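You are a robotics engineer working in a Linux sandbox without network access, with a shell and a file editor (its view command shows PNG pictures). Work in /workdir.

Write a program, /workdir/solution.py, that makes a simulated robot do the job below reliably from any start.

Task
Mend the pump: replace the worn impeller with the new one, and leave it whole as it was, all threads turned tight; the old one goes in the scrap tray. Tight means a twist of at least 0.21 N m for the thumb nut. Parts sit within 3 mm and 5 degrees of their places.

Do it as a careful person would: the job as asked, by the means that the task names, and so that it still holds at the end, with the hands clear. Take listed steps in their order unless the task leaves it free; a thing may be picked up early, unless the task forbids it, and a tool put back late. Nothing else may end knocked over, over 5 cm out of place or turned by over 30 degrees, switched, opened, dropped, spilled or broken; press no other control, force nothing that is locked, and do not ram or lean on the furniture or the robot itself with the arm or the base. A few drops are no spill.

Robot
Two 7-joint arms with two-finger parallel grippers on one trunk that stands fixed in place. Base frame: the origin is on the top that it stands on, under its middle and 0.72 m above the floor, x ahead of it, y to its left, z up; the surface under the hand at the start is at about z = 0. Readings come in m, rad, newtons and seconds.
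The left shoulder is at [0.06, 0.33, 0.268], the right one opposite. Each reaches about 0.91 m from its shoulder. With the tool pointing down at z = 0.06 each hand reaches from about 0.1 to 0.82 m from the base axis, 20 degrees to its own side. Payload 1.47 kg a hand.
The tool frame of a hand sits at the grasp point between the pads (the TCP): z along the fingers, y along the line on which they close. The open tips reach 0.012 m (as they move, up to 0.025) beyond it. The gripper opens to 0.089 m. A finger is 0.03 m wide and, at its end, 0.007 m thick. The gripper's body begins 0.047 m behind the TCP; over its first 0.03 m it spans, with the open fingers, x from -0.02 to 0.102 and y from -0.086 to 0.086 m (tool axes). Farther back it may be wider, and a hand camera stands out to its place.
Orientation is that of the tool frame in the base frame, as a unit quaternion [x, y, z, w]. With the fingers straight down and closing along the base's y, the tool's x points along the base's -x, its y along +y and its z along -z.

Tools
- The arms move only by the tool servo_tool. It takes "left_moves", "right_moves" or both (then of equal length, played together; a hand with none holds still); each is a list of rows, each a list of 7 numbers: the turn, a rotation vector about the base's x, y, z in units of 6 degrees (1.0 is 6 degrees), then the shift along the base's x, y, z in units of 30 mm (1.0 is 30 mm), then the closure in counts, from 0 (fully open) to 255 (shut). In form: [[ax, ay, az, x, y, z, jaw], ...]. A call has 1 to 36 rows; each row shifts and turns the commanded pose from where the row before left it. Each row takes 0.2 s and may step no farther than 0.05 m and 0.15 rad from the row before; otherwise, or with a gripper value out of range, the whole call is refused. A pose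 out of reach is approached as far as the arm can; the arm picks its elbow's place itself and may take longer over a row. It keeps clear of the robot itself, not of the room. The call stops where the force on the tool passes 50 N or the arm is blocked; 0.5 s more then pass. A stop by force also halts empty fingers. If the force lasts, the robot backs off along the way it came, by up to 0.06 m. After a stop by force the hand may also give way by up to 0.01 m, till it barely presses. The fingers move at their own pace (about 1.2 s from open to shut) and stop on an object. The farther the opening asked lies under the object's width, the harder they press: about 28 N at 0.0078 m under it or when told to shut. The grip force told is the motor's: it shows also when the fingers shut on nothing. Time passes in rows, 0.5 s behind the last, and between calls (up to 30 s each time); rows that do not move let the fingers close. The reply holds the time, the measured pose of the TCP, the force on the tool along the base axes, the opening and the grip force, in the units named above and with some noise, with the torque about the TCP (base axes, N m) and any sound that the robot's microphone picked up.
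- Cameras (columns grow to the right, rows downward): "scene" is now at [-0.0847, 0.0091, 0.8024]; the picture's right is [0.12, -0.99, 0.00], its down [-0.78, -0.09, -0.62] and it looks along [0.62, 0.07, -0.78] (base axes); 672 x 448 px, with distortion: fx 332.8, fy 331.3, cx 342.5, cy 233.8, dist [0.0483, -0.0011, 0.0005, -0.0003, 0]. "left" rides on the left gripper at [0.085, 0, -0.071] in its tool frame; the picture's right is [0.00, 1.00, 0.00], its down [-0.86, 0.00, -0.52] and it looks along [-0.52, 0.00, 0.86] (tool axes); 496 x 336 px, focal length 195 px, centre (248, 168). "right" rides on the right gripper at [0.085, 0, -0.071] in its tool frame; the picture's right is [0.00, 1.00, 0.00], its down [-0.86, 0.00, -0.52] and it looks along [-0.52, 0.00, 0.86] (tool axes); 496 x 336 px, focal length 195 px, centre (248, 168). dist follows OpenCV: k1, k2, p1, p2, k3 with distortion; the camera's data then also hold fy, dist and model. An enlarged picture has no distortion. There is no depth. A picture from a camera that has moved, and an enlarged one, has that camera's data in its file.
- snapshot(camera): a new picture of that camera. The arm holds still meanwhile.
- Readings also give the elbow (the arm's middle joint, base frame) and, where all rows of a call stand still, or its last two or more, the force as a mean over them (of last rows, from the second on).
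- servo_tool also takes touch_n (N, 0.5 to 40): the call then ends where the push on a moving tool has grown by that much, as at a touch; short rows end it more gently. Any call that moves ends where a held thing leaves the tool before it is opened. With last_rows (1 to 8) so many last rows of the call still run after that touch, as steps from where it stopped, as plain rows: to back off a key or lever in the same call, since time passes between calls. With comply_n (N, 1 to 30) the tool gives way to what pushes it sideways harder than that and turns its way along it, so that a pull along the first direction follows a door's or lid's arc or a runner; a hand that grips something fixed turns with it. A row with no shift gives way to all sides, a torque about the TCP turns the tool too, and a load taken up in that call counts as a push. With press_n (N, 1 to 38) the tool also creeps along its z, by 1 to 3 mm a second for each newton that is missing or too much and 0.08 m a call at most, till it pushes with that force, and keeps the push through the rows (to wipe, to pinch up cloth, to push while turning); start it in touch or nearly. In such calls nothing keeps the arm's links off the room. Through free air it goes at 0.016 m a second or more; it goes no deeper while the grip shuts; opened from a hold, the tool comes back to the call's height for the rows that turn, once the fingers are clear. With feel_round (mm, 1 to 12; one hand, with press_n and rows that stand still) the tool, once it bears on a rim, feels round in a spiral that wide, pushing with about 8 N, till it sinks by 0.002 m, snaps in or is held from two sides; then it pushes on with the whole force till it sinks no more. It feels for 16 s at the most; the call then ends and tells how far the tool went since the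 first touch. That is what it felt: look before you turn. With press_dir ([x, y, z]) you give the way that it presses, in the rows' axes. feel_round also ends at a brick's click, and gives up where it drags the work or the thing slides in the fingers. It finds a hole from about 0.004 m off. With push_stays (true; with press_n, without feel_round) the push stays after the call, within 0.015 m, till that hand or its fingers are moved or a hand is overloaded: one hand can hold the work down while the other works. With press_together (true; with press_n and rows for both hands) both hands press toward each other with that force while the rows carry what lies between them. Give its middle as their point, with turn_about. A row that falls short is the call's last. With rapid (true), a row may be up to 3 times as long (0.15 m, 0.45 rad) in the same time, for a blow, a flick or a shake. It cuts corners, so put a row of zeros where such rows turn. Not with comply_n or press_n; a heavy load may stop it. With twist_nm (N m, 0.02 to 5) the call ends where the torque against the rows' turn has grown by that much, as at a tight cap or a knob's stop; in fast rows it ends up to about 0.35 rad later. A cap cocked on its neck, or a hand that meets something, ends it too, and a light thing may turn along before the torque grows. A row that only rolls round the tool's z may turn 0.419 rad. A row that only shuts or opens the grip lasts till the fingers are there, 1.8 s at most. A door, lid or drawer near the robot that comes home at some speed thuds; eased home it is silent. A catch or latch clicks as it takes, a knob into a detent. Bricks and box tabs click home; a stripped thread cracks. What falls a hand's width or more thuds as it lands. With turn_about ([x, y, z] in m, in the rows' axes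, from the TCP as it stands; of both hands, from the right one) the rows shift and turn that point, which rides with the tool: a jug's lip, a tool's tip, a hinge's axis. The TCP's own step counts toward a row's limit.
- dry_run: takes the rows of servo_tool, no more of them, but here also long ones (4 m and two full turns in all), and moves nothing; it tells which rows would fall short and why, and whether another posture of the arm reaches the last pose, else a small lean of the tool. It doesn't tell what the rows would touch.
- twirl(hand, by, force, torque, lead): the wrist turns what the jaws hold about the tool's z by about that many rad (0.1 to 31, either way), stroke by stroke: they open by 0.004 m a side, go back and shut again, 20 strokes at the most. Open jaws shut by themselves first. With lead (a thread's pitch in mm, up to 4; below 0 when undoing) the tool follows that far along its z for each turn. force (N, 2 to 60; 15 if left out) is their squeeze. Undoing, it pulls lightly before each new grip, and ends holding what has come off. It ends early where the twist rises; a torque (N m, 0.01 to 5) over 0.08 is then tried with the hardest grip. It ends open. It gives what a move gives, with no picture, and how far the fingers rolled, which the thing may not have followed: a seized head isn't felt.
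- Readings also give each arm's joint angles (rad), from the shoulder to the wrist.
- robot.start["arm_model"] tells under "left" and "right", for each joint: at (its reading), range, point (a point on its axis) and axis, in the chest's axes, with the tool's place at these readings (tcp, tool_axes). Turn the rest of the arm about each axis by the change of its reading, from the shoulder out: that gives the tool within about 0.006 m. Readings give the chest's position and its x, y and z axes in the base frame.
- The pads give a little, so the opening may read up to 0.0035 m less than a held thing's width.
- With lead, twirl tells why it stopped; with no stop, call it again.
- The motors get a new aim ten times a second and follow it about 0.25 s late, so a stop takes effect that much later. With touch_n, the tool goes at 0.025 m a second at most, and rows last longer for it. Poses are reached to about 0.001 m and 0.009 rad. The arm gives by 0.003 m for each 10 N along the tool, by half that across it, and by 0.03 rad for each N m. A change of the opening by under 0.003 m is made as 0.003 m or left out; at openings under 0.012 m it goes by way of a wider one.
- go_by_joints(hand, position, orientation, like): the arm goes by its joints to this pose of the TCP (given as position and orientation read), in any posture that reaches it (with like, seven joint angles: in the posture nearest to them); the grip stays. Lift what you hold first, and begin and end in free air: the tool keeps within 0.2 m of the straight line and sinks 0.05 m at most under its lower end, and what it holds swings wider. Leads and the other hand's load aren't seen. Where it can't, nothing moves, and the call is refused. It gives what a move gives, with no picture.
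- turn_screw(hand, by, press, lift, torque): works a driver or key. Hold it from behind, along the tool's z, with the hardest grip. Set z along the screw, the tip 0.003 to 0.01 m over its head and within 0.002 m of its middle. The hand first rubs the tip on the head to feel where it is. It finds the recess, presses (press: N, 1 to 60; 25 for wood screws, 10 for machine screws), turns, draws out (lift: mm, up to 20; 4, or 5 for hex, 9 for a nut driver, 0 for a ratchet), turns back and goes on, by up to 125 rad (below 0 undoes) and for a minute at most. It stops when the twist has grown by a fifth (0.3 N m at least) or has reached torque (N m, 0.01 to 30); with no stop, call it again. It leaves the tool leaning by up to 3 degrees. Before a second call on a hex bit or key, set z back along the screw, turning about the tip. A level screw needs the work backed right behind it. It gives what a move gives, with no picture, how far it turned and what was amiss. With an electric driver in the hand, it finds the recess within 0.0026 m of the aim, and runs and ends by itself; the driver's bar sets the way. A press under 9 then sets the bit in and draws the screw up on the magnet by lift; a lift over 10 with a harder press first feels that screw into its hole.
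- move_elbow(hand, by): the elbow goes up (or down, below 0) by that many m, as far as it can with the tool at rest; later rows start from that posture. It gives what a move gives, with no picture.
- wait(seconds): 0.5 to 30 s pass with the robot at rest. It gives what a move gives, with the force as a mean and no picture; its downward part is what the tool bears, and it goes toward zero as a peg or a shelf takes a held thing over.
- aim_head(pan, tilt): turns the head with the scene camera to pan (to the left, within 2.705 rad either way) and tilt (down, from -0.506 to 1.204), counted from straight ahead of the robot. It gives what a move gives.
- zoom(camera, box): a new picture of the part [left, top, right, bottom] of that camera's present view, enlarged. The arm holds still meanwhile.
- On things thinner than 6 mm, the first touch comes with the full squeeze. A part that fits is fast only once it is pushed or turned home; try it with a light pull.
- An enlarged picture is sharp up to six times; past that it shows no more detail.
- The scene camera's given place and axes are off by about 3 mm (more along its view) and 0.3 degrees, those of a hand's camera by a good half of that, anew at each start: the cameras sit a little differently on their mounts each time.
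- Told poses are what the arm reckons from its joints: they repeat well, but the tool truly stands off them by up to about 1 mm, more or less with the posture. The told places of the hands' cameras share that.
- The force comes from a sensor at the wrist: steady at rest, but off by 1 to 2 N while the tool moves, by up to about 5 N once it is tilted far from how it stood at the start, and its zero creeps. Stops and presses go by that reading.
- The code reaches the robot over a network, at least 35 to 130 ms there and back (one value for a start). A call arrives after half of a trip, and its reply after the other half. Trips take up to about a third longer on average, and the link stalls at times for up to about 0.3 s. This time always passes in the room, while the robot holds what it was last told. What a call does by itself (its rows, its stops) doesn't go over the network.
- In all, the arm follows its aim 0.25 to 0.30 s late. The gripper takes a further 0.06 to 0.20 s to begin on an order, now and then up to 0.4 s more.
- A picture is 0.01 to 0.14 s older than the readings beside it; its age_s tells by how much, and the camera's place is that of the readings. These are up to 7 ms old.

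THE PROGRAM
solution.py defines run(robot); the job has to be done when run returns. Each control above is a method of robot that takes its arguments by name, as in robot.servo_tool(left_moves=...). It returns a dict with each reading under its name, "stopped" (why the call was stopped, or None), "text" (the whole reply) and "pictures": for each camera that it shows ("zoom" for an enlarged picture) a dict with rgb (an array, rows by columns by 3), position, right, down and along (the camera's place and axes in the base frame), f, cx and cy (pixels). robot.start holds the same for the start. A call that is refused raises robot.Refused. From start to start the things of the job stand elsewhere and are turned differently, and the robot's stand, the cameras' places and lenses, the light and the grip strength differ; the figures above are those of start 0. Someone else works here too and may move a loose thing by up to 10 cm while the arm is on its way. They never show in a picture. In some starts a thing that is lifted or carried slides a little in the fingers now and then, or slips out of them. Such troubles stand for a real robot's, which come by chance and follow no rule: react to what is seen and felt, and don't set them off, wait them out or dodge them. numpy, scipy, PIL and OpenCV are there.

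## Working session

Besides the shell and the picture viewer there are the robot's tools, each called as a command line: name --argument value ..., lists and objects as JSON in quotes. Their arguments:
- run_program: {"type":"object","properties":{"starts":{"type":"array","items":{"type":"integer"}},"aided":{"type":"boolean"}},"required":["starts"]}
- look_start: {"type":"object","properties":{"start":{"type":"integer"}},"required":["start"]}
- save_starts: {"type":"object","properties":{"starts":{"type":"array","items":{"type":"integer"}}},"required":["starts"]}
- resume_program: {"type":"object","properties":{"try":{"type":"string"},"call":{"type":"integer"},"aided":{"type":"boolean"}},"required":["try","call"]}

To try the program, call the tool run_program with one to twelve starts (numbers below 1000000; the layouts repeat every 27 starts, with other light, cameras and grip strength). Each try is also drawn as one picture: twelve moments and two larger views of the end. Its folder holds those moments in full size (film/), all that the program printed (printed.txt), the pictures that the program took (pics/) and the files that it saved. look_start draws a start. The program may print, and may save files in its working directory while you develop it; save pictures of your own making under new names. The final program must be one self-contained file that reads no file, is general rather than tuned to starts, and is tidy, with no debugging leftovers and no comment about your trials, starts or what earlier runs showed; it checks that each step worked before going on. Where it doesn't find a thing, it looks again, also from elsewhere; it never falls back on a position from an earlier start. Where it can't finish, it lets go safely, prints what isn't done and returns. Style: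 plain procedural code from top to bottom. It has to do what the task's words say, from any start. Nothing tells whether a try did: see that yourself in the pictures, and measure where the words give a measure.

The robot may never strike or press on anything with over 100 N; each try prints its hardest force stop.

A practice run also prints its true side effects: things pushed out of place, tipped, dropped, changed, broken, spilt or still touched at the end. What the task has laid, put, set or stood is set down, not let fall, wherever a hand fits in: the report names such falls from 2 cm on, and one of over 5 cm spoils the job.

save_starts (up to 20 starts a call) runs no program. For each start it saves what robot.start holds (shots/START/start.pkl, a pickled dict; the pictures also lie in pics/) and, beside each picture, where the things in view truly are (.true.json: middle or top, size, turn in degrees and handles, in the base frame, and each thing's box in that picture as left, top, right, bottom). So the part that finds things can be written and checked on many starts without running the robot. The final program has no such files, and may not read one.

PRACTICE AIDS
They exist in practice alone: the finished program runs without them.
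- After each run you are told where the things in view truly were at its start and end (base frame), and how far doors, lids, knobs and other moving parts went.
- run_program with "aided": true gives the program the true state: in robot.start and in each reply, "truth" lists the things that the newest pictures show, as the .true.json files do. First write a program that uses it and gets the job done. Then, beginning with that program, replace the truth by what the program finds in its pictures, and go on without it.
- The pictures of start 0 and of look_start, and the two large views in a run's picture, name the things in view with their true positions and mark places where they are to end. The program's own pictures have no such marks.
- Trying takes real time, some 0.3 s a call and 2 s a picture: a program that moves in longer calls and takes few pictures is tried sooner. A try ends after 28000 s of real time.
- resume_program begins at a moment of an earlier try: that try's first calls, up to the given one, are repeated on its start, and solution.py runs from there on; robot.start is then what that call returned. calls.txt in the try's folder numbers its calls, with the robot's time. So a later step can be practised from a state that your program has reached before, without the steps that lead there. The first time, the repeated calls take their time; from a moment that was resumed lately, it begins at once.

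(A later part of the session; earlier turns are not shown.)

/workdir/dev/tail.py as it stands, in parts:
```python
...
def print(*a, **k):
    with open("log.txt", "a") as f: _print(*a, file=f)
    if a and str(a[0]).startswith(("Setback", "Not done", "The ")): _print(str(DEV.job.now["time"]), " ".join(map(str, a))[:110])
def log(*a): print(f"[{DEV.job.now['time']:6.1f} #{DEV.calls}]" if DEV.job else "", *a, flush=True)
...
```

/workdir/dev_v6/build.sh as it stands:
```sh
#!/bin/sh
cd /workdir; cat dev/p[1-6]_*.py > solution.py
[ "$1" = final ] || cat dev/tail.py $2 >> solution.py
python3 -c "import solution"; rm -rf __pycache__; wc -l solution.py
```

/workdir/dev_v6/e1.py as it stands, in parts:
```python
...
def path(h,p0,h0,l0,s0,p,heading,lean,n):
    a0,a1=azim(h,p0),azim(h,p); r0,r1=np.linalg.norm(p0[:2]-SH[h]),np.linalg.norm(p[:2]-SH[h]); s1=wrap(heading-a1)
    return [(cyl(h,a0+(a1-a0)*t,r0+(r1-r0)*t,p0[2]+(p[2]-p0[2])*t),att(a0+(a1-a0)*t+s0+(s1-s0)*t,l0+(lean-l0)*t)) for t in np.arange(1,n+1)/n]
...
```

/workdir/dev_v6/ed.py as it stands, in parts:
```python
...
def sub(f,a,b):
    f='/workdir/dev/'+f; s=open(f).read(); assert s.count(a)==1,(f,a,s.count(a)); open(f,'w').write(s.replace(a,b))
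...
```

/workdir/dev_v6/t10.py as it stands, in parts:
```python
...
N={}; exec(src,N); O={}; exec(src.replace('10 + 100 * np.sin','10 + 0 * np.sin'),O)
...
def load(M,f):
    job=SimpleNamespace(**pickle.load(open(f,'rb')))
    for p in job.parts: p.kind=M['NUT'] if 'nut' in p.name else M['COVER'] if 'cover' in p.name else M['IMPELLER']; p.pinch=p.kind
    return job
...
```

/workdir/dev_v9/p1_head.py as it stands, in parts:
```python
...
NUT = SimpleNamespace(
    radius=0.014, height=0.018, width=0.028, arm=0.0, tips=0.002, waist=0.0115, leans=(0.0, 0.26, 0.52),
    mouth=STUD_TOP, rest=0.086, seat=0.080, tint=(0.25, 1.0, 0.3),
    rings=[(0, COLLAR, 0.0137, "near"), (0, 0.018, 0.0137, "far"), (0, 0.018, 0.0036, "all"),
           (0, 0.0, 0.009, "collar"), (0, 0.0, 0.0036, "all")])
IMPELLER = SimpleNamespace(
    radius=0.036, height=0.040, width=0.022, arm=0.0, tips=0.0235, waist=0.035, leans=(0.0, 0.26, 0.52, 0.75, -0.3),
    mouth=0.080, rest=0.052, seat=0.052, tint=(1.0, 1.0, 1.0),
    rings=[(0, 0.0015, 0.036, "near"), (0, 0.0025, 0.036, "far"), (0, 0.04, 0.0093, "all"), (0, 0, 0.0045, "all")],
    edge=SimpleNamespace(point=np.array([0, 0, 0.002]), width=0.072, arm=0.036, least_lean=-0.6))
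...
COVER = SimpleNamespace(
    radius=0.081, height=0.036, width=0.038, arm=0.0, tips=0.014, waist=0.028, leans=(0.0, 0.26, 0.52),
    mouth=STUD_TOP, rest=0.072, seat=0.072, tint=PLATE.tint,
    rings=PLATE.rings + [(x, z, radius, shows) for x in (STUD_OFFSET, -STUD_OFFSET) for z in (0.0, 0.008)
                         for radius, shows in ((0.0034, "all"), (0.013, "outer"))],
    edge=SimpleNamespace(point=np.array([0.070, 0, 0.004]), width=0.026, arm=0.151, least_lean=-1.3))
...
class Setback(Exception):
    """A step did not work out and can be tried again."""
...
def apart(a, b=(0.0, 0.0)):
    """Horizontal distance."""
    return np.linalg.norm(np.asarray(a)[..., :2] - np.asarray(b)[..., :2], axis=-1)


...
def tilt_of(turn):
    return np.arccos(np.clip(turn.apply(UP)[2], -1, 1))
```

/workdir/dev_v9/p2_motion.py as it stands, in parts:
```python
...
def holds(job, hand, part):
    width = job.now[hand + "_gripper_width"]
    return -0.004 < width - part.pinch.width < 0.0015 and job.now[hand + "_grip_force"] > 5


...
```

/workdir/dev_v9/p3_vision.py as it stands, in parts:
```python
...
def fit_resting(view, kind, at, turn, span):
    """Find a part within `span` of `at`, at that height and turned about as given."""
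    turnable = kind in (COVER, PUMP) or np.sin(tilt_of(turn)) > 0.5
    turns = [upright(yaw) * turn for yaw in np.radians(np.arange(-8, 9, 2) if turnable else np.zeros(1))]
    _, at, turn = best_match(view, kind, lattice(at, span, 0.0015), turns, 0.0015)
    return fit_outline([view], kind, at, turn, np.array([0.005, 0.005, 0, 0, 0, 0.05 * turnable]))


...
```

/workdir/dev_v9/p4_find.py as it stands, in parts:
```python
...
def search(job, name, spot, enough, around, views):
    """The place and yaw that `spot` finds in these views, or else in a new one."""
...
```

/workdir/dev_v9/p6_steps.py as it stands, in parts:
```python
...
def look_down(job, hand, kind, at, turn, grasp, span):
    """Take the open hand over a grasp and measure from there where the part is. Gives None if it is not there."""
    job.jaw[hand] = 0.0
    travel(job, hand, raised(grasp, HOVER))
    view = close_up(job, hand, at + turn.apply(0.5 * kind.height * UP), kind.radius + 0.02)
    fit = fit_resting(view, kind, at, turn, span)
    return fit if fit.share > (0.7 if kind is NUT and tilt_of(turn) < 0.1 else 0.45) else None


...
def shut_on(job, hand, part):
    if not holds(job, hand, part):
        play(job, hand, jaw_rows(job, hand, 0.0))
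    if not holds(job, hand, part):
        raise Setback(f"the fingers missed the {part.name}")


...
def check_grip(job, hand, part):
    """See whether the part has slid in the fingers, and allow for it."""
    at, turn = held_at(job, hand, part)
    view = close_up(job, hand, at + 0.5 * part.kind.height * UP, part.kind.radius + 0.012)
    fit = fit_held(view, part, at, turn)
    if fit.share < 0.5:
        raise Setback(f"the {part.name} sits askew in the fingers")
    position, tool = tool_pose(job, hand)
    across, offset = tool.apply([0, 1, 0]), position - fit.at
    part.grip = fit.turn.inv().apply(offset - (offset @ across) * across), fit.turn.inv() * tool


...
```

run_program --starts '[714,715,716,717,718,719,720,721,722,723,724,725]'

```text
start 714: the program ran to its end; ended at 1111 s after 641 calls; force stops 0; side effects: none; picture: runs/061_start714/film.png
truly, at the start (base frame, m): new impeller middle [0.648, 0.181, 0.02], turned -134.0 degrees; pump cover middle [0.45, 0.06, 0.09], turned 180.0 degrees; thumb nut middle [0.518, 0.06, 0.089], turned 180.0 degrees; thumb nut middle [0.382, 0.06, 0.089], turned 180.0 degrees; worn impeller middle [0.45, 0.06, 0.072], turned 180.0 degrees; scrap top [0.67, -0.06, 0.004], turned 180.0 degrees; leaflet middle [0.626, -0.265, 0.133], turned -179.0 degrees; scrap tray middle [0.67, -0.06, 0.018], turned 180.0 degrees
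truly, at the end (base frame, m): new impeller middle [0.45, 0.06, 0.072], turned -134.0 degrees; pump cover middle [0.451, 0.06, 0.09], turned -180.0 degrees; thumb nut middle [0.518, 0.06, 0.089], turned -149.0 degrees; thumb nut middle [0.382, 0.06, 0.089], turned -6.0 degrees; worn impeller middle [0.688, -0.051, 0.024], turned 169.0 degrees; scrap top [0.67, -0.06, 0.004], turned 180.0 degrees
389.6 Setback: the worn impeller slipped out of the fingers
661.1 Setback: the fingers missed the pump cover
711.3 Setback: the pump cover slipped out of the fingers
1110.7 The pump is mended.

start 715: the program ran to its end; ended at 830 s after 538 calls; force stops 0; side effects: none; picture: runs/061_start715/film.png
truly, at the start (base frame, m): new impeller middle [0.064, 0.126, 0.02], turned 90.0 degrees; pump cover middle [0.24, 0.05, 0.09], turned -90.0 degrees; thumb nut middle [0.24, 0.118, 0.089], turned -90.0 degrees; thumb nut middle [0.24, -0.018, 0.089], turned -90.0 degrees; worn impeller middle [0.24, 0.05, 0.072], turned -90.0 degrees; scrap top [0.306, 0.207, 0.004], turned -92.0 degrees; leaflet middle [0.521, 0.112, 0.133], turned -87.0 degrees; scrap tray middle [0.306, 0.207, 0.018], turned -92.0 degrees
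truly, at the end (base frame, m): new impeller middle [0.24, 0.05, 0.072], turned 91.0 degrees; pump cover middle [0.241, 0.05, 0.09], turned -90.0 degrees; thumb nut middle [0.24, 0.118, 0.089], turned 66.0 degrees; thumb nut middle [0.24, -0.018, 0.089], turned 131.0 degrees; worn impeller middle [0.305, 0.216, 0.024], turned -90.0 degrees; scrap top [0.306, 0.207, 0.004], turned -92.0 degrees
829.5 The pump is mended.

start 716: the program ran to its end; ended at 859 s after 475 calls; force stops 0; side effects: none; picture: runs/061_start716/film.png
truly, at the start (base frame, m): new impeller middle [0.496, -0.266, 0.02], turned -161.0 degrees; pump cover middle [0.29, -0.276, 0.09], turned 135.0 degrees; thumb nut middle [0.338, -0.324, 0.089], turned 135.0 degrees; thumb nut middle [0.242, -0.228, 0.089], turned 135.0 degrees; worn impeller middle [0.29, -0.276, 0.072], turned 135.0 degrees; scrap top [0.361, -0.516, 0.004], turned 135.0 degrees; scrap tray middle [0.361, -0.516, 0.018], turned 135.0 degrees; leaflet middle [0.199, -0.649, 0.133], turned 131.0 degrees
truly, at the end (base frame, m): new impeller middle [0.29, -0.276, 0.072], turned -162.0 degrees; pump cover middle [0.29, -0.275, 0.09], turned 135.0 degrees; thumb nut middle [0.338, -0.324, 0.089], turned -11.0 degrees; thumb nut middle [0.242, -0.228, 0.089], turned 178.0 degrees; worn impeller middle [0.361, -0.515, 0.024], turned 135.0 degrees
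truly, parts that move: clipper lever turns from -45 (shut) to 8 (open) degrees: -45 at the start, -45 to -45 on the way, -45 at the end
859.1 The pump is mended.

start 717: the program ran to its end; ended at 777 s after 471 calls; force stops 0; side effects: none; picture: runs/061_start717/film.png
truly, at the start (base frame, m): new impeller middle [0.603, -0.255, 0.02], turned -64.0 degrees; pump cover middle [0.361, -0.205, 0.09], turned 135.0 degrees; thumb nut middle [0.409, -0.253, 0.089], turned 135.0 degrees; thumb nut middle [0.313, -0.157, 0.089], turned 135.0 degrees; worn impeller middle [0.361, -0.205, 0.072], turned 135.0 degrees; scrap top [0.431, -0.445, 0.004], turned 135.0 degrees; leaflet middle [0.271, -0.59, 0.133], turned 140.0 degrees; scrap tray middle [0.431, -0.445, 0.018], turned 135.0 degrees
truly, at the end (base frame, m): new impeller middle [0.361, -0.205, 0.072], turned -66.0 degrees; pump cover middle [0.361, -0.205, 0.09], turned 135.0 degrees; thumb nut middle [0.409, -0.253, 0.089], turned 166.0 degrees; thumb nut middle [0.313, -0.157, 0.089], turned -67.0 degrees; worn impeller middle [0.436, -0.44, 0.024], turned 135.0 degrees; scrap top [0.431, -0.445, 0.004], turned 135.0 degrees
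776.9 The pump is mended.

start 718: the program ran to its end; ended at 791 s after 483 calls; force stops 0; side effects: none; picture: runs/061_start718/film.png
truly, at the start (base frame, m): new impeller middle [0.345, 0.191, 0.02], turned -59.0 degrees; pump cover middle [0.35, 0.06, 0.09], turned 180.0 degrees; thumb nut middle [0.418, 0.06, 0.089], turned 180.0 degrees; thumb nut middle [0.282, 0.06, 0.089], turned 180.0 degrees; worn impeller middle [0.35, 0.06, 0.072], turned 180.0 degrees; scrap top [0.57, -0.06, 0.004], turned 180.0 degrees; leaflet middle [0.571, -0.28, 0.133], turned -175.0 degrees; scrap tray middle [0.57, -0.06, 0.018], turned 180.0 degrees
truly, at the end (base frame, m): new impeller middle [0.35, 0.06, 0.072], turned -63.0 degrees; pump cover middle [0.35, 0.06, 0.09], turned -180.0 degrees; thumb nut middle [0.418, 0.06, 0.089], turned 48.0 degrees; thumb nut middle [0.282, 0.06, 0.089], turned 46.0 degrees; worn impeller middle [0.571, -0.054, 0.024], turned 180.0 degrees; scrap top [0.57, -0.06, 0.004], turned 180.0 degrees
791.4 The pump is mended.

start 719: the program ran to its end; ended at 773 s after 474 calls; force stops 0; side effects: none; picture: runs/061_start719/film.png
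truly, at the start (base frame, m): new impeller middle [0.315, -0.102, 0.02], turned 174.0 degrees; pump cover middle [0.35, 0.06, 0.09], turned 180.0 degrees; thumb nut middle [0.418, 0.06, 0.089], turned 180.0 degrees; thumb nut middle [0.282, 0.06, 0.089], turned 180.0 degrees; worn impeller middle [0.35, 0.06, 0.072], turned 180.0 degrees; scrap top [0.57, -0.06, 0.004], turned 180.0 degrees; leaflet middle [0.56, -0.288, 0.133], turned -176.0 degrees; scrap tray middle [0.57, -0.06, 0.018], turned 180.0 degrees
truly, at the end (base frame, m): new impeller middle [0.35, 0.06, 0.072], turned 170.0 degrees; pump cover middle [0.35, 0.06, 0.09], turned -180.0 degrees; thumb nut middle [0.418, 0.06, 0.089], turned 34.0 degrees; thumb nut middle [0.282, 0.06, 0.089], turned -127.0 degrees; worn impeller middle [0.57, -0.054, 0.024], turned 180.0 degrees; scrap top [0.57, -0.06, 0.004], turned 180.0 degrees
773.0 The pump is mended.

start 720: the program ran to its end; ended at 1008 s after 575 calls; force stops 0; side effects: none; picture: runs/061_start720/film.png
truly, at the start (base frame, m): new impeller middle [0.637, 0.093, 0.02], turned -25.0 degrees; pump cover middle [0.45, 0.06, 0.09], turned -180.0 degrees; thumb nut middle [0.518, 0.06, 0.089], turned -180.0 degrees; thumb nut middle [0.382, 0.06, 0.089], turned -180.0 degrees; worn impeller middle [0.45, 0.06, 0.072], turned -180.0 degrees; scrap top [0.67, -0.06, 0.004], turned -180.0 degrees; leaflet middle [0.637, -0.287, 0.133], turned -178.0 degrees
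truly, at the end (base frame, m): new impeller middle [0.45, 0.06, 0.072], turned -25.0 degrees; pump cover middle [0.45, 0.059, 0.09], turned 180.0 degrees; thumb nut middle [0.518, 0.06, 0.089], turned 84.0 degrees; thumb nut middle [0.382, 0.06, 0.089], turned -13.0 degrees; worn impeller middle [0.673, -0.059, 0.024], turned 180.0 degrees; scrap top [0.67, -0.06, 0.004], turned -180.0 degrees
328.4 Setback: the thumb nut slipped out of the fingers
1007.6 The pump is mended.

start 721: the program ran to its end; ended at 1107 s after 608 calls; force stops 0; side effects: none; picture: runs/061_start721/film.png
truly, at the start (base frame, m): new impeller middle [0.55, 0.164, 0.02], turned -124.0 degrees; pump cover middle [0.55, 0.06, 0.09], turned 180.0 degrees; thumb nut middle [0.618, 0.06, 0.089], turned 180.0 degrees; thumb nut middle [0.482, 0.06, 0.089], turned 180.0 degrees; scrap top [0.751, 0.001, 0.004], turned 161.0 degrees; leaflet middle [0.632, -0.218, 0.133], turned -179.0 degrees
truly, at the end (base frame, m): new impeller middle [0.55, 0.059, 0.072], turned -142.0 degrees; pump cover middle [0.55, 0.059, 0.09], turned 180.0 degrees; thumb nut middle [0.618, 0.06, 0.089], turned -139.0 degrees; thumb nut middle [0.482, 0.06, 0.089], turned -10.0 degrees; worn impeller middle [0.755, -0.005, 0.024], turned -165.0 degrees; scrap top [0.751, 0.001, 0.004], turned 161.0 degrees
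405.2 Setback: the fingers missed the new impeller
424.4 Setback: the fingers missed the new impeller
446.3 Setback: the fingers missed the new impeller
467.5 Setback: the fingers missed the new impeller
510.2 Setback: the new impeller slipped out of the fingers
1107.3 The pump is mended.

start 722: the program ran to its end; ended at 868 s after 497 calls; force stops 0; side effects: none; picture: runs/061_start722/film.png
truly, at the start (base frame, m): new impeller middle [0.096, 0.097, 0.02], turned -85.0 degrees; pump cover middle [0.19, 0.0, 0.09], turned -90.0 degrees; thumb nut middle [0.19, 0.068, 0.089], turned -90.0 degrees; thumb nut middle [0.19, -0.068, 0.089], turned -90.0 degrees; worn impeller middle [0.19, 0.0, 0.072], turned -90.0 degrees; scrap top [0.266, 0.172, 0.004], turned -41.0 degrees; leaflet middle [0.522, 0.169, 0.133], turned -89.0 degrees; scrap tray middle [0.266, 0.172, 0.018], turned -41.0 degrees
truly, at the end (base frame, m): new impeller middle [0.19, 0.0, 0.072], turned -86.0 degrees; pump cover middle [0.19, 0.0, 0.09], turned -90.0 degrees; thumb nut middle [0.19, 0.068, 0.089], turned -37.0 degrees; thumb nut middle [0.19, -0.068, 0.089], turned -95.0 degrees; worn impeller middle [0.265, 0.169, 0.024], turned -66.0 degrees; scrap top [0.266, 0.172, 0.004], turned -41.0 degrees
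867.7 The pump is mended.

start 723: the program ran to its end; ended at 780 s after 464 calls; force stops 0; side effects: none; picture: runs/061_start723/film.png
truly, at the start (base frame, m): new impeller middle [0.431, 0.082, 0.02], turned 108.0 degrees; pump cover middle [0.55, 0.06, 0.09], turned 180.0 degrees; thumb nut middle [0.618, 0.06, 0.089], turned 180.0 degrees; thumb nut middle [0.482, 0.06, 0.089], turned 180.0 degrees; worn impeller middle [0.55, 0.06, 0.072], turned 180.0 degrees; scrap top [0.77, -0.06, 0.004], turned 180.0 degrees; leaflet middle [0.684, -0.266, 0.133], turned 176.0 degrees
truly, at the end (base frame, m): pump cover middle [0.551, 0.059, 0.09], turned 180.0 degrees; thumb nut middle [0.618, 0.06, 0.089], turned -159.0 degrees; thumb nut middle [0.482, 0.06, 0.089], turned -4.0 degrees; worn impeller middle [0.775, -0.059, 0.024], turned -170.0 degrees; scrap top [0.77, -0.06, 0.004], turned 180.0 degrees
780.4 The pump is mended.

start 724: the program ran to its end; ended at 1149 s after 653 calls; force stops 0; side effects: none; picture: runs/061_start724/film.png
truly, at the start (base frame, m): new impeller middle [0.575, 0.288, 0.02], turned 80.0 degrees; pump cover middle [0.5, 0.06, 0.09], turned 180.0 degrees; thumb nut middle [0.568, 0.06, 0.089], turned 180.0 degrees; thumb nut middle [0.432, 0.06, 0.089], turned 180.0 degrees; worn impeller middle [0.5, 0.06, 0.072], turned 180.0 degrees; scrap top [0.687, 0.021, 0.004], turned 42.0 degrees; leaflet middle [0.695, -0.259, 0.133], turned -176.0 degrees; scrap tray middle [0.687, 0.021, 0.018], turned 42.0 degrees
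truly, at the end (base frame, m): pump cover middle [0.5, 0.059, 0.09], turned -180.0 degrees; thumb nut middle [0.568, 0.06, 0.089], turned -157.0 degrees; thumb nut middle [0.432, 0.06, 0.089], turned 31.0 degrees; worn impeller middle [0.69, 0.015, 0.024], turned 179.0 degrees; scrap top [0.687, 0.021, 0.004], turned 42.0 degrees
211.7 Setback: the thumb nut slipped out of the fingers
253.5 Setback: the fingers missed the thumb nut
1149.2 The pump is mended.

start 725: the program ran to its end; ended at 892 s after 529 calls; force stops 0; side effects: none; picture: runs/061_start725/film.png
truly, at the start (base frame, m): new impeller middle [0.632, 0.173, 0.02], turned 13.0 degrees; pump cover middle [0.55, 0.06, 0.09], turned 180.0 degrees; thumb nut middle [0.618, 0.06, 0.089], turned 180.0 degrees; thumb nut middle [0.482, 0.06, 0.089], turned 180.0 degrees; scrap top [0.766, 0.008, 0.004], turned -83.0 degrees; leaflet middle [0.639, -0.273, 0.133], turned 174.0 degrees
truly, at the end (base frame, m): pump cover middle [0.55, 0.059, 0.09], turned 180.0 degrees; thumb nut middle [0.618, 0.06, 0.089], turned -47.0 degrees; thumb nut middle [0.482, 0.06, 0.089], turned -2.0 degrees; worn impeller middle [0.769, 0.006, 0.024], turned -165.0 degrees; scrap top [0.766, 0.008, 0.004], turned -83.0 degrees
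453.0 Setback: the pump cover slipped out of the fingers
525.9 Setback: the fingers missed the thumb nut
892.0 The pump is mended.
```

```bash
cd /workdir; sed -n '/== refit new impeller/,/== refit pump cover/p' runs/061_start721/log.txt | grep -v "dry:\|elbow" | cut -c1-200 | head -40
```

```text
[ 389.8 #240] == refit new impeller dry runs 34
[ 389.8 #242]   choose_grasp ('new impeller', ('left', [-1.05, -0.0]))
[ 393.7 #245]   look new impeller v016 at [549.9, 163.7, 0.0] moved [2.7, -1.6] share 0.90 
Setback: the fingers missed the new impeller
[ 412.0 #258]   choose_grasp ('new impeller', ('left', [-1.05, -0.0]))
[ 414.5 #261]   look new impeller v017 at [555.8, 171.1, 0.0] moved [5.9, 7.3] share 0.48 
Setback: the fingers missed the new impeller
[ 431.1 #272]   choose_grasp ('new impeller', ('left', [-1.05, -0.0]))
[ 434.6 #275]   look new impeller v018 at [556.5, 172.9, 0.0] moved [0.7, 1.8] share 0.49 
Setback: the fingers missed the new impeller
[ 453.0 #288]   choose_grasp ('new impeller', ('left', [-1.31, 0.0]))
[ 455.7 #291]   look new impeller v019 at [542.3, 182.1, 0.0] moved [-14.2, 9.2] share 0.50 
Setback: the fingers missed the new impeller
[ 474.3 #304]   choose_grasp ('new impeller', ('left', [-1.05, -0.0]))
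[ 477.0 #307]   look new impeller v020 at [540.2, 198.4, 0.0] moved [-2.1, 16.3] share 0.52 
[ 500.4 #322]   held new impeller v021 slid [9.0, -0.7, -3.3] [0. 0.] share 0.53 
[ 504.0 #324]    stop {'touch_n': 4}  [546.4, 67.0, 126.0] [-0.3, -0.1, -0.4] 0.02 0.0196 
[ 505.5 #325]    stop {'touch_n': 6}  [546.4, 66.7, 125.4] [-0.4, 0.0, 0.1] 0.03 0.0196 
[ 507.0 #326]    stop {'touch_n': 8}  [546.7, 66.5, 125.5] [-0.6, 0.1, 0.4] 0.03 0.0196 
[ 510.2 #327]    stop {'press_n': 6, 'press_dir': [0, 0, -1]} stopped in row 12 (left hand): the held thing left the tool; the commanded pose is now the measured one [546.5, 66.7, 121.1] [-0.1, -0.2, 
Setback: the new impeller slipped out of the fingers
[ 517.5 #333]   snapshot left v022
[ 517.5 #333]   spot_part ('new impeller', 0.55, [450.5, -155.3, 0.0])
[ 530.5 #342]   lying new impeller ['v023', 'v024'] cpu 43 ([448.0, -127.4, 33.1], 'tilt 99 share 0.26', '')
[ 565.8 #346]   lying new impeller ['v025', 'v026'] cpu 32 ([464.4, -127.7, 33.1], 'tilt 98 share 0.39', '')
[ 565.8 #346]   lying new impeller ['v027', 'v028'] cpu 27 ([416.4, -166.8, 56.7], 'tilt 97 share 0.35', '')
[ 602.1 #350]   lying new impeller ['v029', 'v030'] cpu 46 ([404.9, -190.3, 37.4], 'tilt 68 share 0.59', '')
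[ 602.1 #350]   lying new impeller ['v031', 'v032'] cpu 34 ([410.5, -198.0, 64.9], 'tilt 97 share 0.17', '')
[ 602.1 #350]   lying new impeller ['v033', 'v034'] cpu 33 ([447.1, -185.7, 30.3], 'tilt 57 share 0.50', '')
[ 644.3 #358]   lying new impeller ['v035', 'v036'] cpu 14 ([535.9, 87.0, 78.5], 'tilt 8 share 0.82', '')
[ 644.3 #359]   choose_righting ('left', 'heading 4.98 leans 0.14 0.00 end 0.00')
[ 665.1 #362]   look new impeller v037 at [536.5, 85.9, 78.5] moved [0.7, -1.1] share 0.80 
[ 689.3 #376]    stop {'touch_n': 4}  [429.9, 215.1, 51.7] [-0.4, 0.1, 0.4] 0.02 0.022 
[ 692.6 #378]   let_go ('new impeller', [430.0, 215.0, 3.2])
[ 696.1 #381]   snapshot left v038
[ 696.1 #381]   spot_part ('new impeller', 1.15, [430.0, 215.0, 0.0])
[ 696.1 #383]   choose_grasp ('new impeller', ('left', [-0.52, -0.0]))
[ 701.2 #386]   look new impeller v039 at [428.9, 216.8, 0.0] moved [-1.1, 1.7] share 0.93 
[ 725.1 #401]   held new impeller v040 slid [-0.4, -1.2, -0.0] [0. 0.] share 0.76 
[ 732.2 #405]    stop {'touch_n': 4}  [550.0, 59.1, 100.3] [0.4, 1.4, 0.0] 0.02 0.0216 
```

```bash
cd /workdir; python3 -c "
import cv2, numpy as np, glob
a=[cv2.resize(cv2.imread(glob.glob('runs/061_start721/v%03d_*.jpg'%k)[0]),(450,305)) for k in (16,17,18,19,20,21,22,37)]
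cv2.imwrite('dev/v.png',np.vstack([np.hstack(a[:4]),np.hstack(a[4:])]))"
cat runs/0[45][0-9]_start*/log.txt runs/061*/log.txt runs/03[1-9]*/log.txt | grep -E "  look (new|worn) impeller|  look pump cover" | awk '{for(i=1;i<=NF;i++) if($i=="share") s=$(i+1); n=($0~/new imp/)?"new":($0~/worn/)?"worn":"cover"; printf "%s %.1f\n", n, int(s*10)/10}' | sort | uniq -c | tr '\n' ';'
```

```text
      3 cover 0.1;      8 cover 0.2;      3 cover 0.3;      3 cover 0.4;      3 cover 0.5;      1 cover 0.6;      5 cover 0.7;     47 cover 0.8;    124 cover 0.9;     27 cover 1.0;      1 new 0.0;      3 new 0.1;      1 new 0.3;      2 new 0.4;      2 new 0.5;      3 new 0.6;      3 new 0.7;     24 new 0.8;     92 new 0.9;      1 worn 0.3;      2 worn 0.4;      1 worn 0.5;      1 worn 0.6;     22 worn 0.7;     65 worn 0.8;     96 worn 0.9;      1 worn 1.0;
```

View /workdir/dev/v.png

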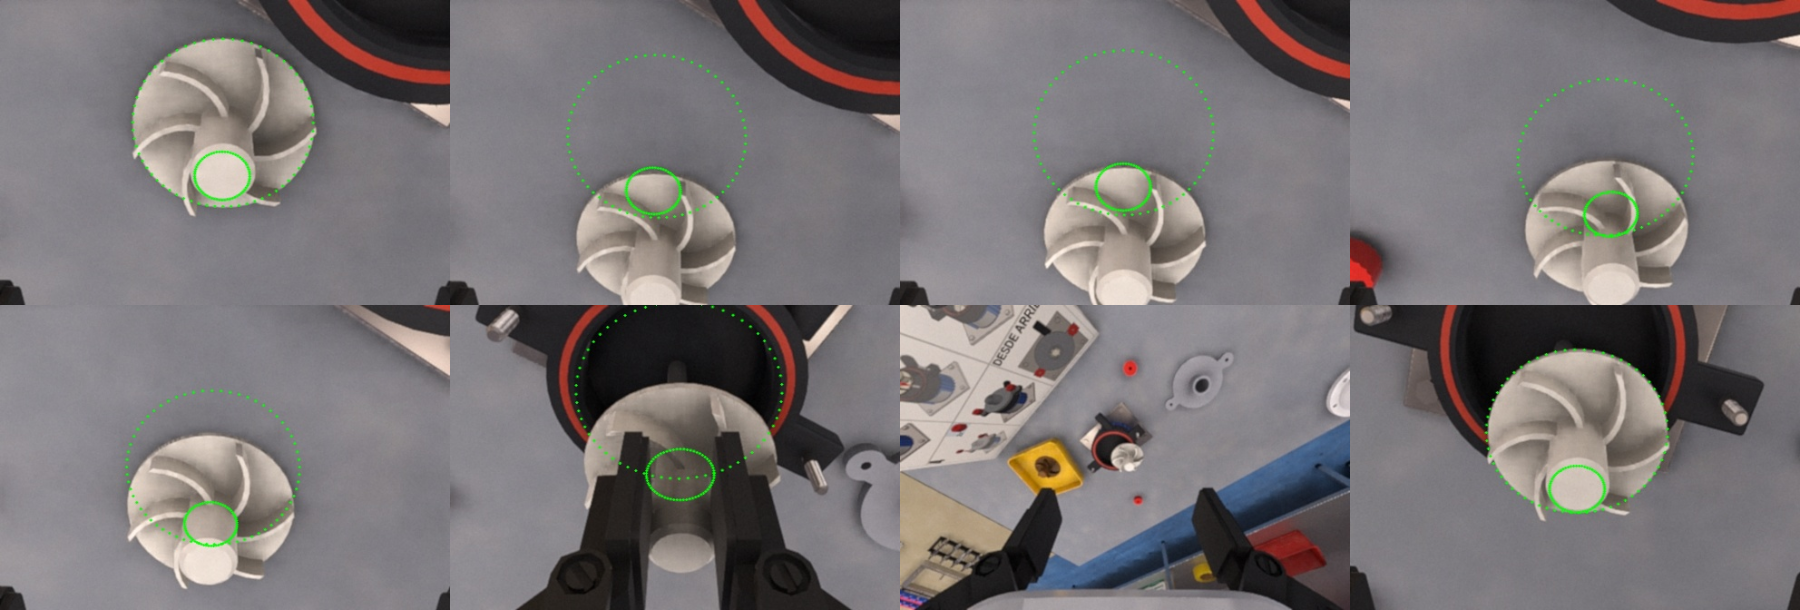

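```bash
cd /workdir; python3 - <<'E'
import glob,re,cv2,numpy as np
ims=[]
for f in sorted(glob.glob('runs/0[3-6][0-9]_start*/log.txt')):
    if '061_start721' in f: continue
    L=open(f).read().split('\n')
    for i,l in enumerate(L):
        m=re.search(r"  (look|held) (new impeller|worn impeller|pump cover|thumb nut) (v\d+).*share ([\d.]+)",l)
        if m and 0.44<float(m.group(4))<0.68 and not (m.group(1)=='look' and 'nut' in l):
            g=glob.glob(f[:-7]+m.group(3)+'_*.jpg')
            if g:
                im=cv2.resize(cv2.imread(g[0]),(300,203)); cv2.putText(im,f"{f[5:8]}_{f[14:-8]} {m.group(1)} {m.group(4)}",(3,16),0,.55,(0,0,255),2); ims.append((float(m.group(4)),im))
ims=[x[1] for x in sorted(ims,key=lambda x:x[0])]; print(len(ims))
while len(ims)%6: ims.append(ims[0]*0)
cv2.imwrite('dev/v.png',np.vstack([np.hstack(ims[k:k+6]) for k in range(0,len(ims),6)]))
E
```

```text
20
```

View /workdir/dev/v.png

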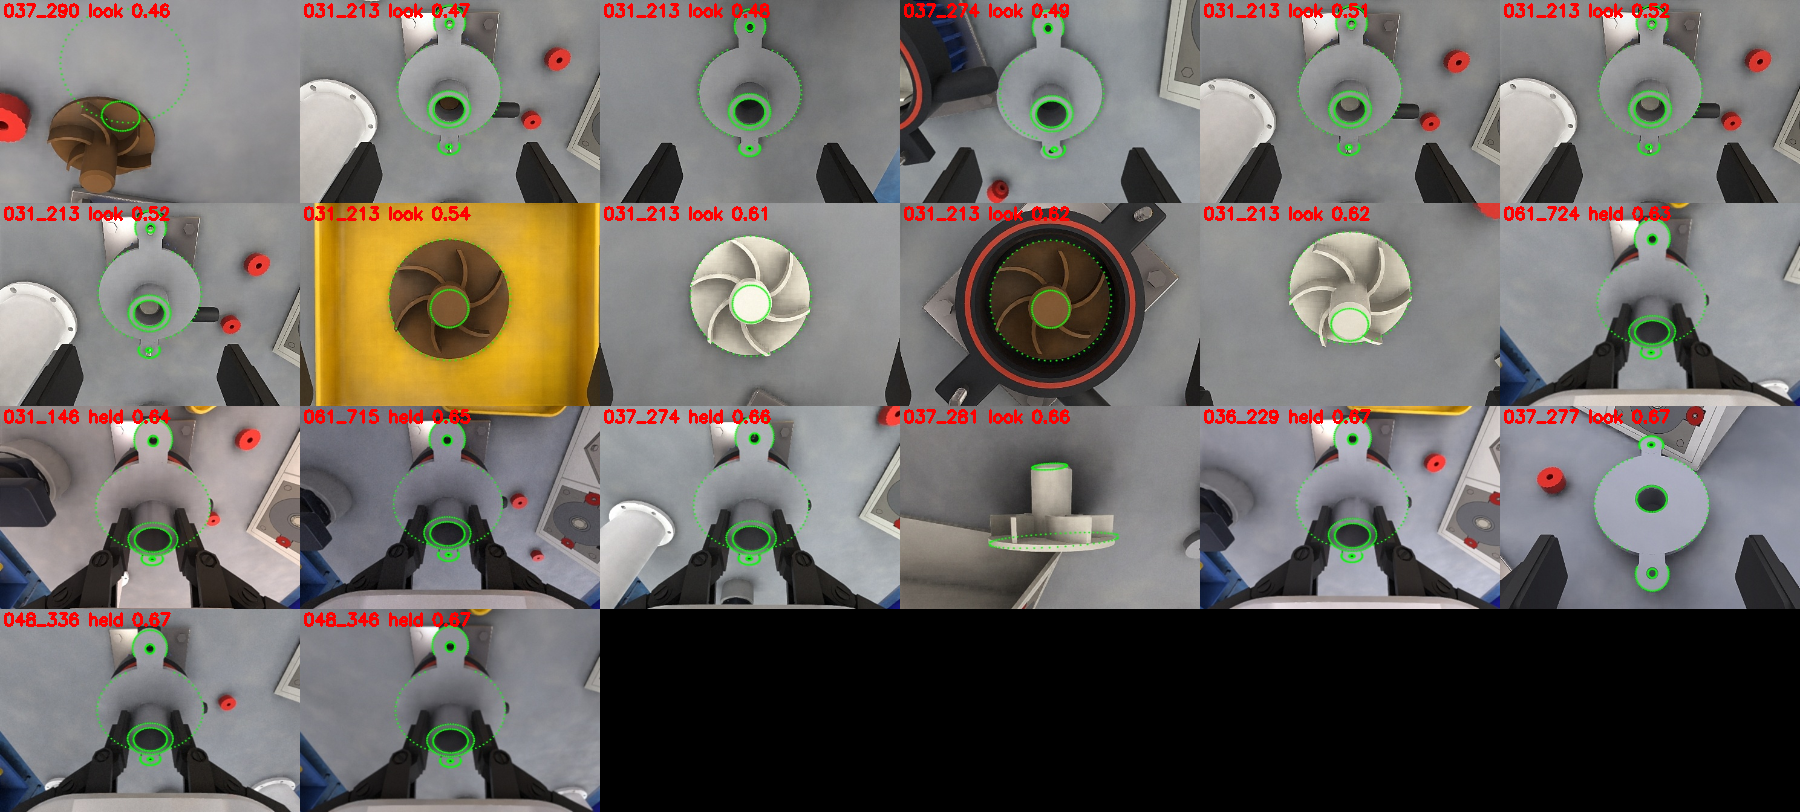

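```bash
cd /workdir; cat > dev/t16.py <<'E'
import sys; sys.path.insert(0,'/workdir/dev')
from t10 import *
import cv2, re
globals().update({k:v for k,v in N.items() if not k.startswith('__') and k!='run'})
for d in ('runs/031_start213',):
  for l in open(d+'/log.txt'):
    m=re.search(r"  look (new impeller|worn impeller|pump cover) (v\d+).*share ([\d.]+)",l)
    if not m: continue
    raw,png,now,hand,fit=pickle.load(open(glob.glob(f"{d}/{m.group(2)}_*.pkl")[0],'rb'))
    v=SimpleNamespace(**raw,lab=cv2.cvtColor(cv2.imdecode(png,1).astype(np.float32)/255,cv2.COLOR_BGR2Lab),hidden=lambda p:p[:,2]>9)
    f=fit_resting(v,COVER if 'cover' in l else IMPELLER,fit[0],Rot.from_quat(fit[1]),.006); print(m.group(1),m.group(3),'->',round(f.share,2),end='; ')
E
python3 dev/t16.py; grep -n "shut_on" dev/p6_steps.py
```

```text
pump cover 0.47 -> 0.48; worn impeller 0.62 -> 0.62; worn impeller 0.54 -> 0.56; new impeller 0.61 -> 0.6; new impeller 0.62 -> 0.62; pump cover 0.48 -> 0.47; pump cover 0.27 -> 0.3; pump cover 0.33 -> 0.35; pump cover 0.52 -> 0.52; pump cover 0.23 -> 0.26; pump cover 0.52 -> 0.51; pump cover 0.22 -> 0.29; pump cover 0.51 -> 0.51; 80:def shut_on(job, hand, part):
132:    shut_on(job, hand, part)
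239:    shut_on(job, hand, part)
292:    shut_on(job, hand, nut)
```

```bash
cd /workdir; ls -d runs/*start213; for d in runs/*start213; do echo $d; grep -E "look|held|calibrated|seated\?" $d/log.txt | grep -o "share [0-9.]*" | cut -d' ' -f2 | tr '\n' ' '; echo; tail -1 $d/printed.txt; done; sed -n '/^def fit_outline/,/^def /p' dev/p3_vision.py; sed -n '/^def close_up/,/^def /p' dev/p3_vision.py
```

```text
runs/031_start213
runs/033_start213
runs/034_start213
runs/035_start213
runs/036_start213
runs/031_start213
0.98 0.93 0.89 0.88 0.91 0.95 0.47 0.62 0.54 0.61 0.62 0.85 0.84 0.48 0.84 0.88 0.27 0.33 0.52 0.86 0.83 0.23 0.52 0.87 0.83 0.22 0.51 0.85 0.87 
1200.3 Not done: fit the cover; fit and tighten the first nut; fit and tighten the second nut
runs/033_start213
0.96 0.92 0.94 0.89 
183.5 Not done: measure the pump; take off the first nut; take off the second nut; take off the cover; lay the worn 
runs/034_start213

runs/035_start213

runs/036_start213
0.96 0.90 0.94 0.90 0.55 0.41 0.47 0.93 1.00 1.00 0.86 0.86 0.89 0.92 0.89 0.90 0.85 0.96 0.90 0.89 1.00 0.98 1.00 1.00 1.00 0.99 
1024.5 The pump is mended.
def fit_outline(views, kind, at, turn, freedom, mount_freedom=np.zeros(6)):
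    """Draw the outline onto the edges in these views.

    `freedom` tells how far the part may shift along and turn about the base's axes,
    `mount_freedom` the same for the camera and its own axes. The result has the part's place
    and turn, the camera's correction, and the share of the outline that lies on edges.
    """
    scale = np.concatenate([freedom, mount_freedom])
    free = np.flatnonzero(scale)

    def state(values):
        change = np.zeros(12)
        change[free] = values * scale[free]
        return at + change[:3], Rot.from_rotvec(change[3:6]) * turn, change[6:]

    def residuals(values):
        place, pose, mount = state(values)
        return np.concatenate([tempered(remounted(view, mount), found, place, pose)
                               for view, found in zip(views, edges)] + [values])

    values = np.zeros(len(free))
    for reach in (0.005, 0.004, 0.003) * mount_freedom.any().item() + (0.0022, 0.0015, 0.001, 0.0007):
        place, pose, mount = state(values)
        edges = [find_edges(remounted(view, mount), kind, place, pose, reach) for view in views]
        values = least_squares(residuals, values, max_nfev=12).x
    place, pose, mount = state(values)
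    share = min(share_on_edges(remounted(view, mount), found, place, pose) for view, found in zip(views, edges))
    return SimpleNamespace(at=place, turn=pose, mount=mount, share=share)


def fit_resting(view, kind, at, turn, span):
def close_up(job, hand, point, radius):
    """An enlarged view of what lies within `radius` of a point, once the arm has come to rest."""
    call(job, "wait", seconds=0.5)
    position, turn = tool_pose(job, hand)
    local = HAND_CAMERA.axes @ (turn.inv().apply(point - position) - HAND_CAMERA.at)
    size = np.array(HAND_CAMERA.size)
    middle = size / 2 + HAND_CAMERA.f * local[:2] / local[2]
    half = np.minimum(size / size[1] * max(HAND_CAMERA.f * radius / local[2], 30), size / 2)
    middle = np.clip(middle, half, size - half)
    box = np.round(np.concatenate([middle - half, middle + half])).astype(int).tolist()
    return hand_view(job, hand, call(job, "zoom", camera=hand, box=box)["pictures"]["zoom"])


def is_red(lab):
```

```bash
cd /workdir; cat runs/0[4-6][0-9]_start*/log.txt runs/03[6-9]*/log.txt | grep -E "  held " | awk '{for(i=1;i<=NF;i++) if($i=="share") s=$(i+1); n=($0~/impeller/)?"imp":($0~/nut/)?"nut":"cover"; printf "%s %.2f\n", n, int(s*20)/20}' | sort | uniq -c | tr -s ' ' | tr '\n' ';'; echo; python3 - <<'E'
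import sys; sys.path.insert(0,'/workdir/dev')
from ed import *
sub('p6_steps.py','''    return fit if fit.share > (0.7 if kind is NUT and tilt_of(turn) < 0.1 else 0.45) else None
''','''    if tilt_of(turn) < 0.1 and (kind is NUT or apart(fit.at, at) > 0.004):     # a part just out of view can half fit
        return fit if fit.share > (0.7 if kind is NUT else 0.6) else None
    return fit if fit.share > 0.45 else None
''')
sub('p6_steps.py','''    if not holds(job, hand, part):
        raise Setback(f"the fingers missed''','''    if not holds(job, hand, part):
        part.lost |= not part.seated
        raise Setback(f"the fingers missed''')
sub('p6_steps.py','''    if fit.share < 0.5:
        raise Setback(f"the {part.name} sits askew''','''    if fit.share < (0.5 if part.kind is COVER else 0.58):
        raise Setback(f"the {part.name} sits askew''')
E
dev/build.sh;  awk 'length>120{print FILENAME": "FNR}' dev/p[1-6]_*.py; grep -n "\.lost" dev/p[1-6]_*.py | cut -c1-150
```

```text
 1 cover 0.60; 8 cover 0.65; 8 cover 0.75; 22 cover 0.80; 14 cover 0.85; 14 cover 0.90; 2 cover 0.95; 1 imp 0.50; 1 imp 0.65; 8 imp 0.70; 13 imp 0.75; 17 imp 0.80; 11 imp 0.85; 19 imp 0.90; 2 nut 0.90; 71 nut 0.95; 60 nut 1.00;
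1840 solution.py
dev/p2_motion.py:135:            part.at, part.lost, part.seated = tool_pose(job, hand)[0] * [1, 1, 0], True, False
dev/p4_find.py:99:    for place in part.not_at + [other.at for other in job.parts if other is not part and not other.lost]:
dev/p4_find.py:227:        if other is not part and other.colour == part.colour and not other.lost:
dev/p4_find.py:291:    known = [other.at + other.kind.waist * UP for other in job.parts if other is not part and not other.lost]
dev/p5_plan.py:37:        if other is not part and not other.lost and (astray or not other.seated):
dev/p5_plan.py:81:    if part.lost:
dev/p5_plan.py:148:    cost = apart(spots, part.seat) + 3 * ((0.12 if part.lost else 0.05) - room).clip(0) + 10 * (room < 0.015)
dev/p5_plan.py:163:        cost += 3 * (abs(apart(spots, SHOULDER[user]) - 0.46) - (0.06 if part.lost else 0.13)).clip(0)
dev/p6_steps.py:86:        part.lost |= not part.seated
dev/p6_steps.py:111:    if not rise(job, hand, travel_height(job, part) + part.lost * part.kind.width):
dev/p6_steps.py:118:        if part.lost:
dev/p6_steps.py:128:        part.lost, part.not_at = True, part.not_at + [part.at]
dev/p6_steps.py:173:    if aloft() and not (part.lost or part.pinch.arm):     # it may have slid down in the fingers
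dev/p6_steps.py:197:        part.lost, part.not_at = not part.seated, part.not_at + [part.at]
dev/p6_steps.py:245:    part.lost = end > 0
dev/p6_steps.py:247:    part.lost = True
dev/p6_steps.py:278:            part.lost = False
dev/p6_steps.py:391:        part.lost = True
dev/p6_steps.py:401:        part.at, part.lost, job.held = part.seat.copy(), True, None
dev/p6_steps.py:403:        part.lost = False
dev/p6_steps.py:425:        part.lost = True
dev/p6_steps.py:436:        part.lost = True
dev/p6_steps.py:438:        part.at, part.lost, job.held = tool_pose(job, hand)[0] * [1, 1, 0], True, None
```

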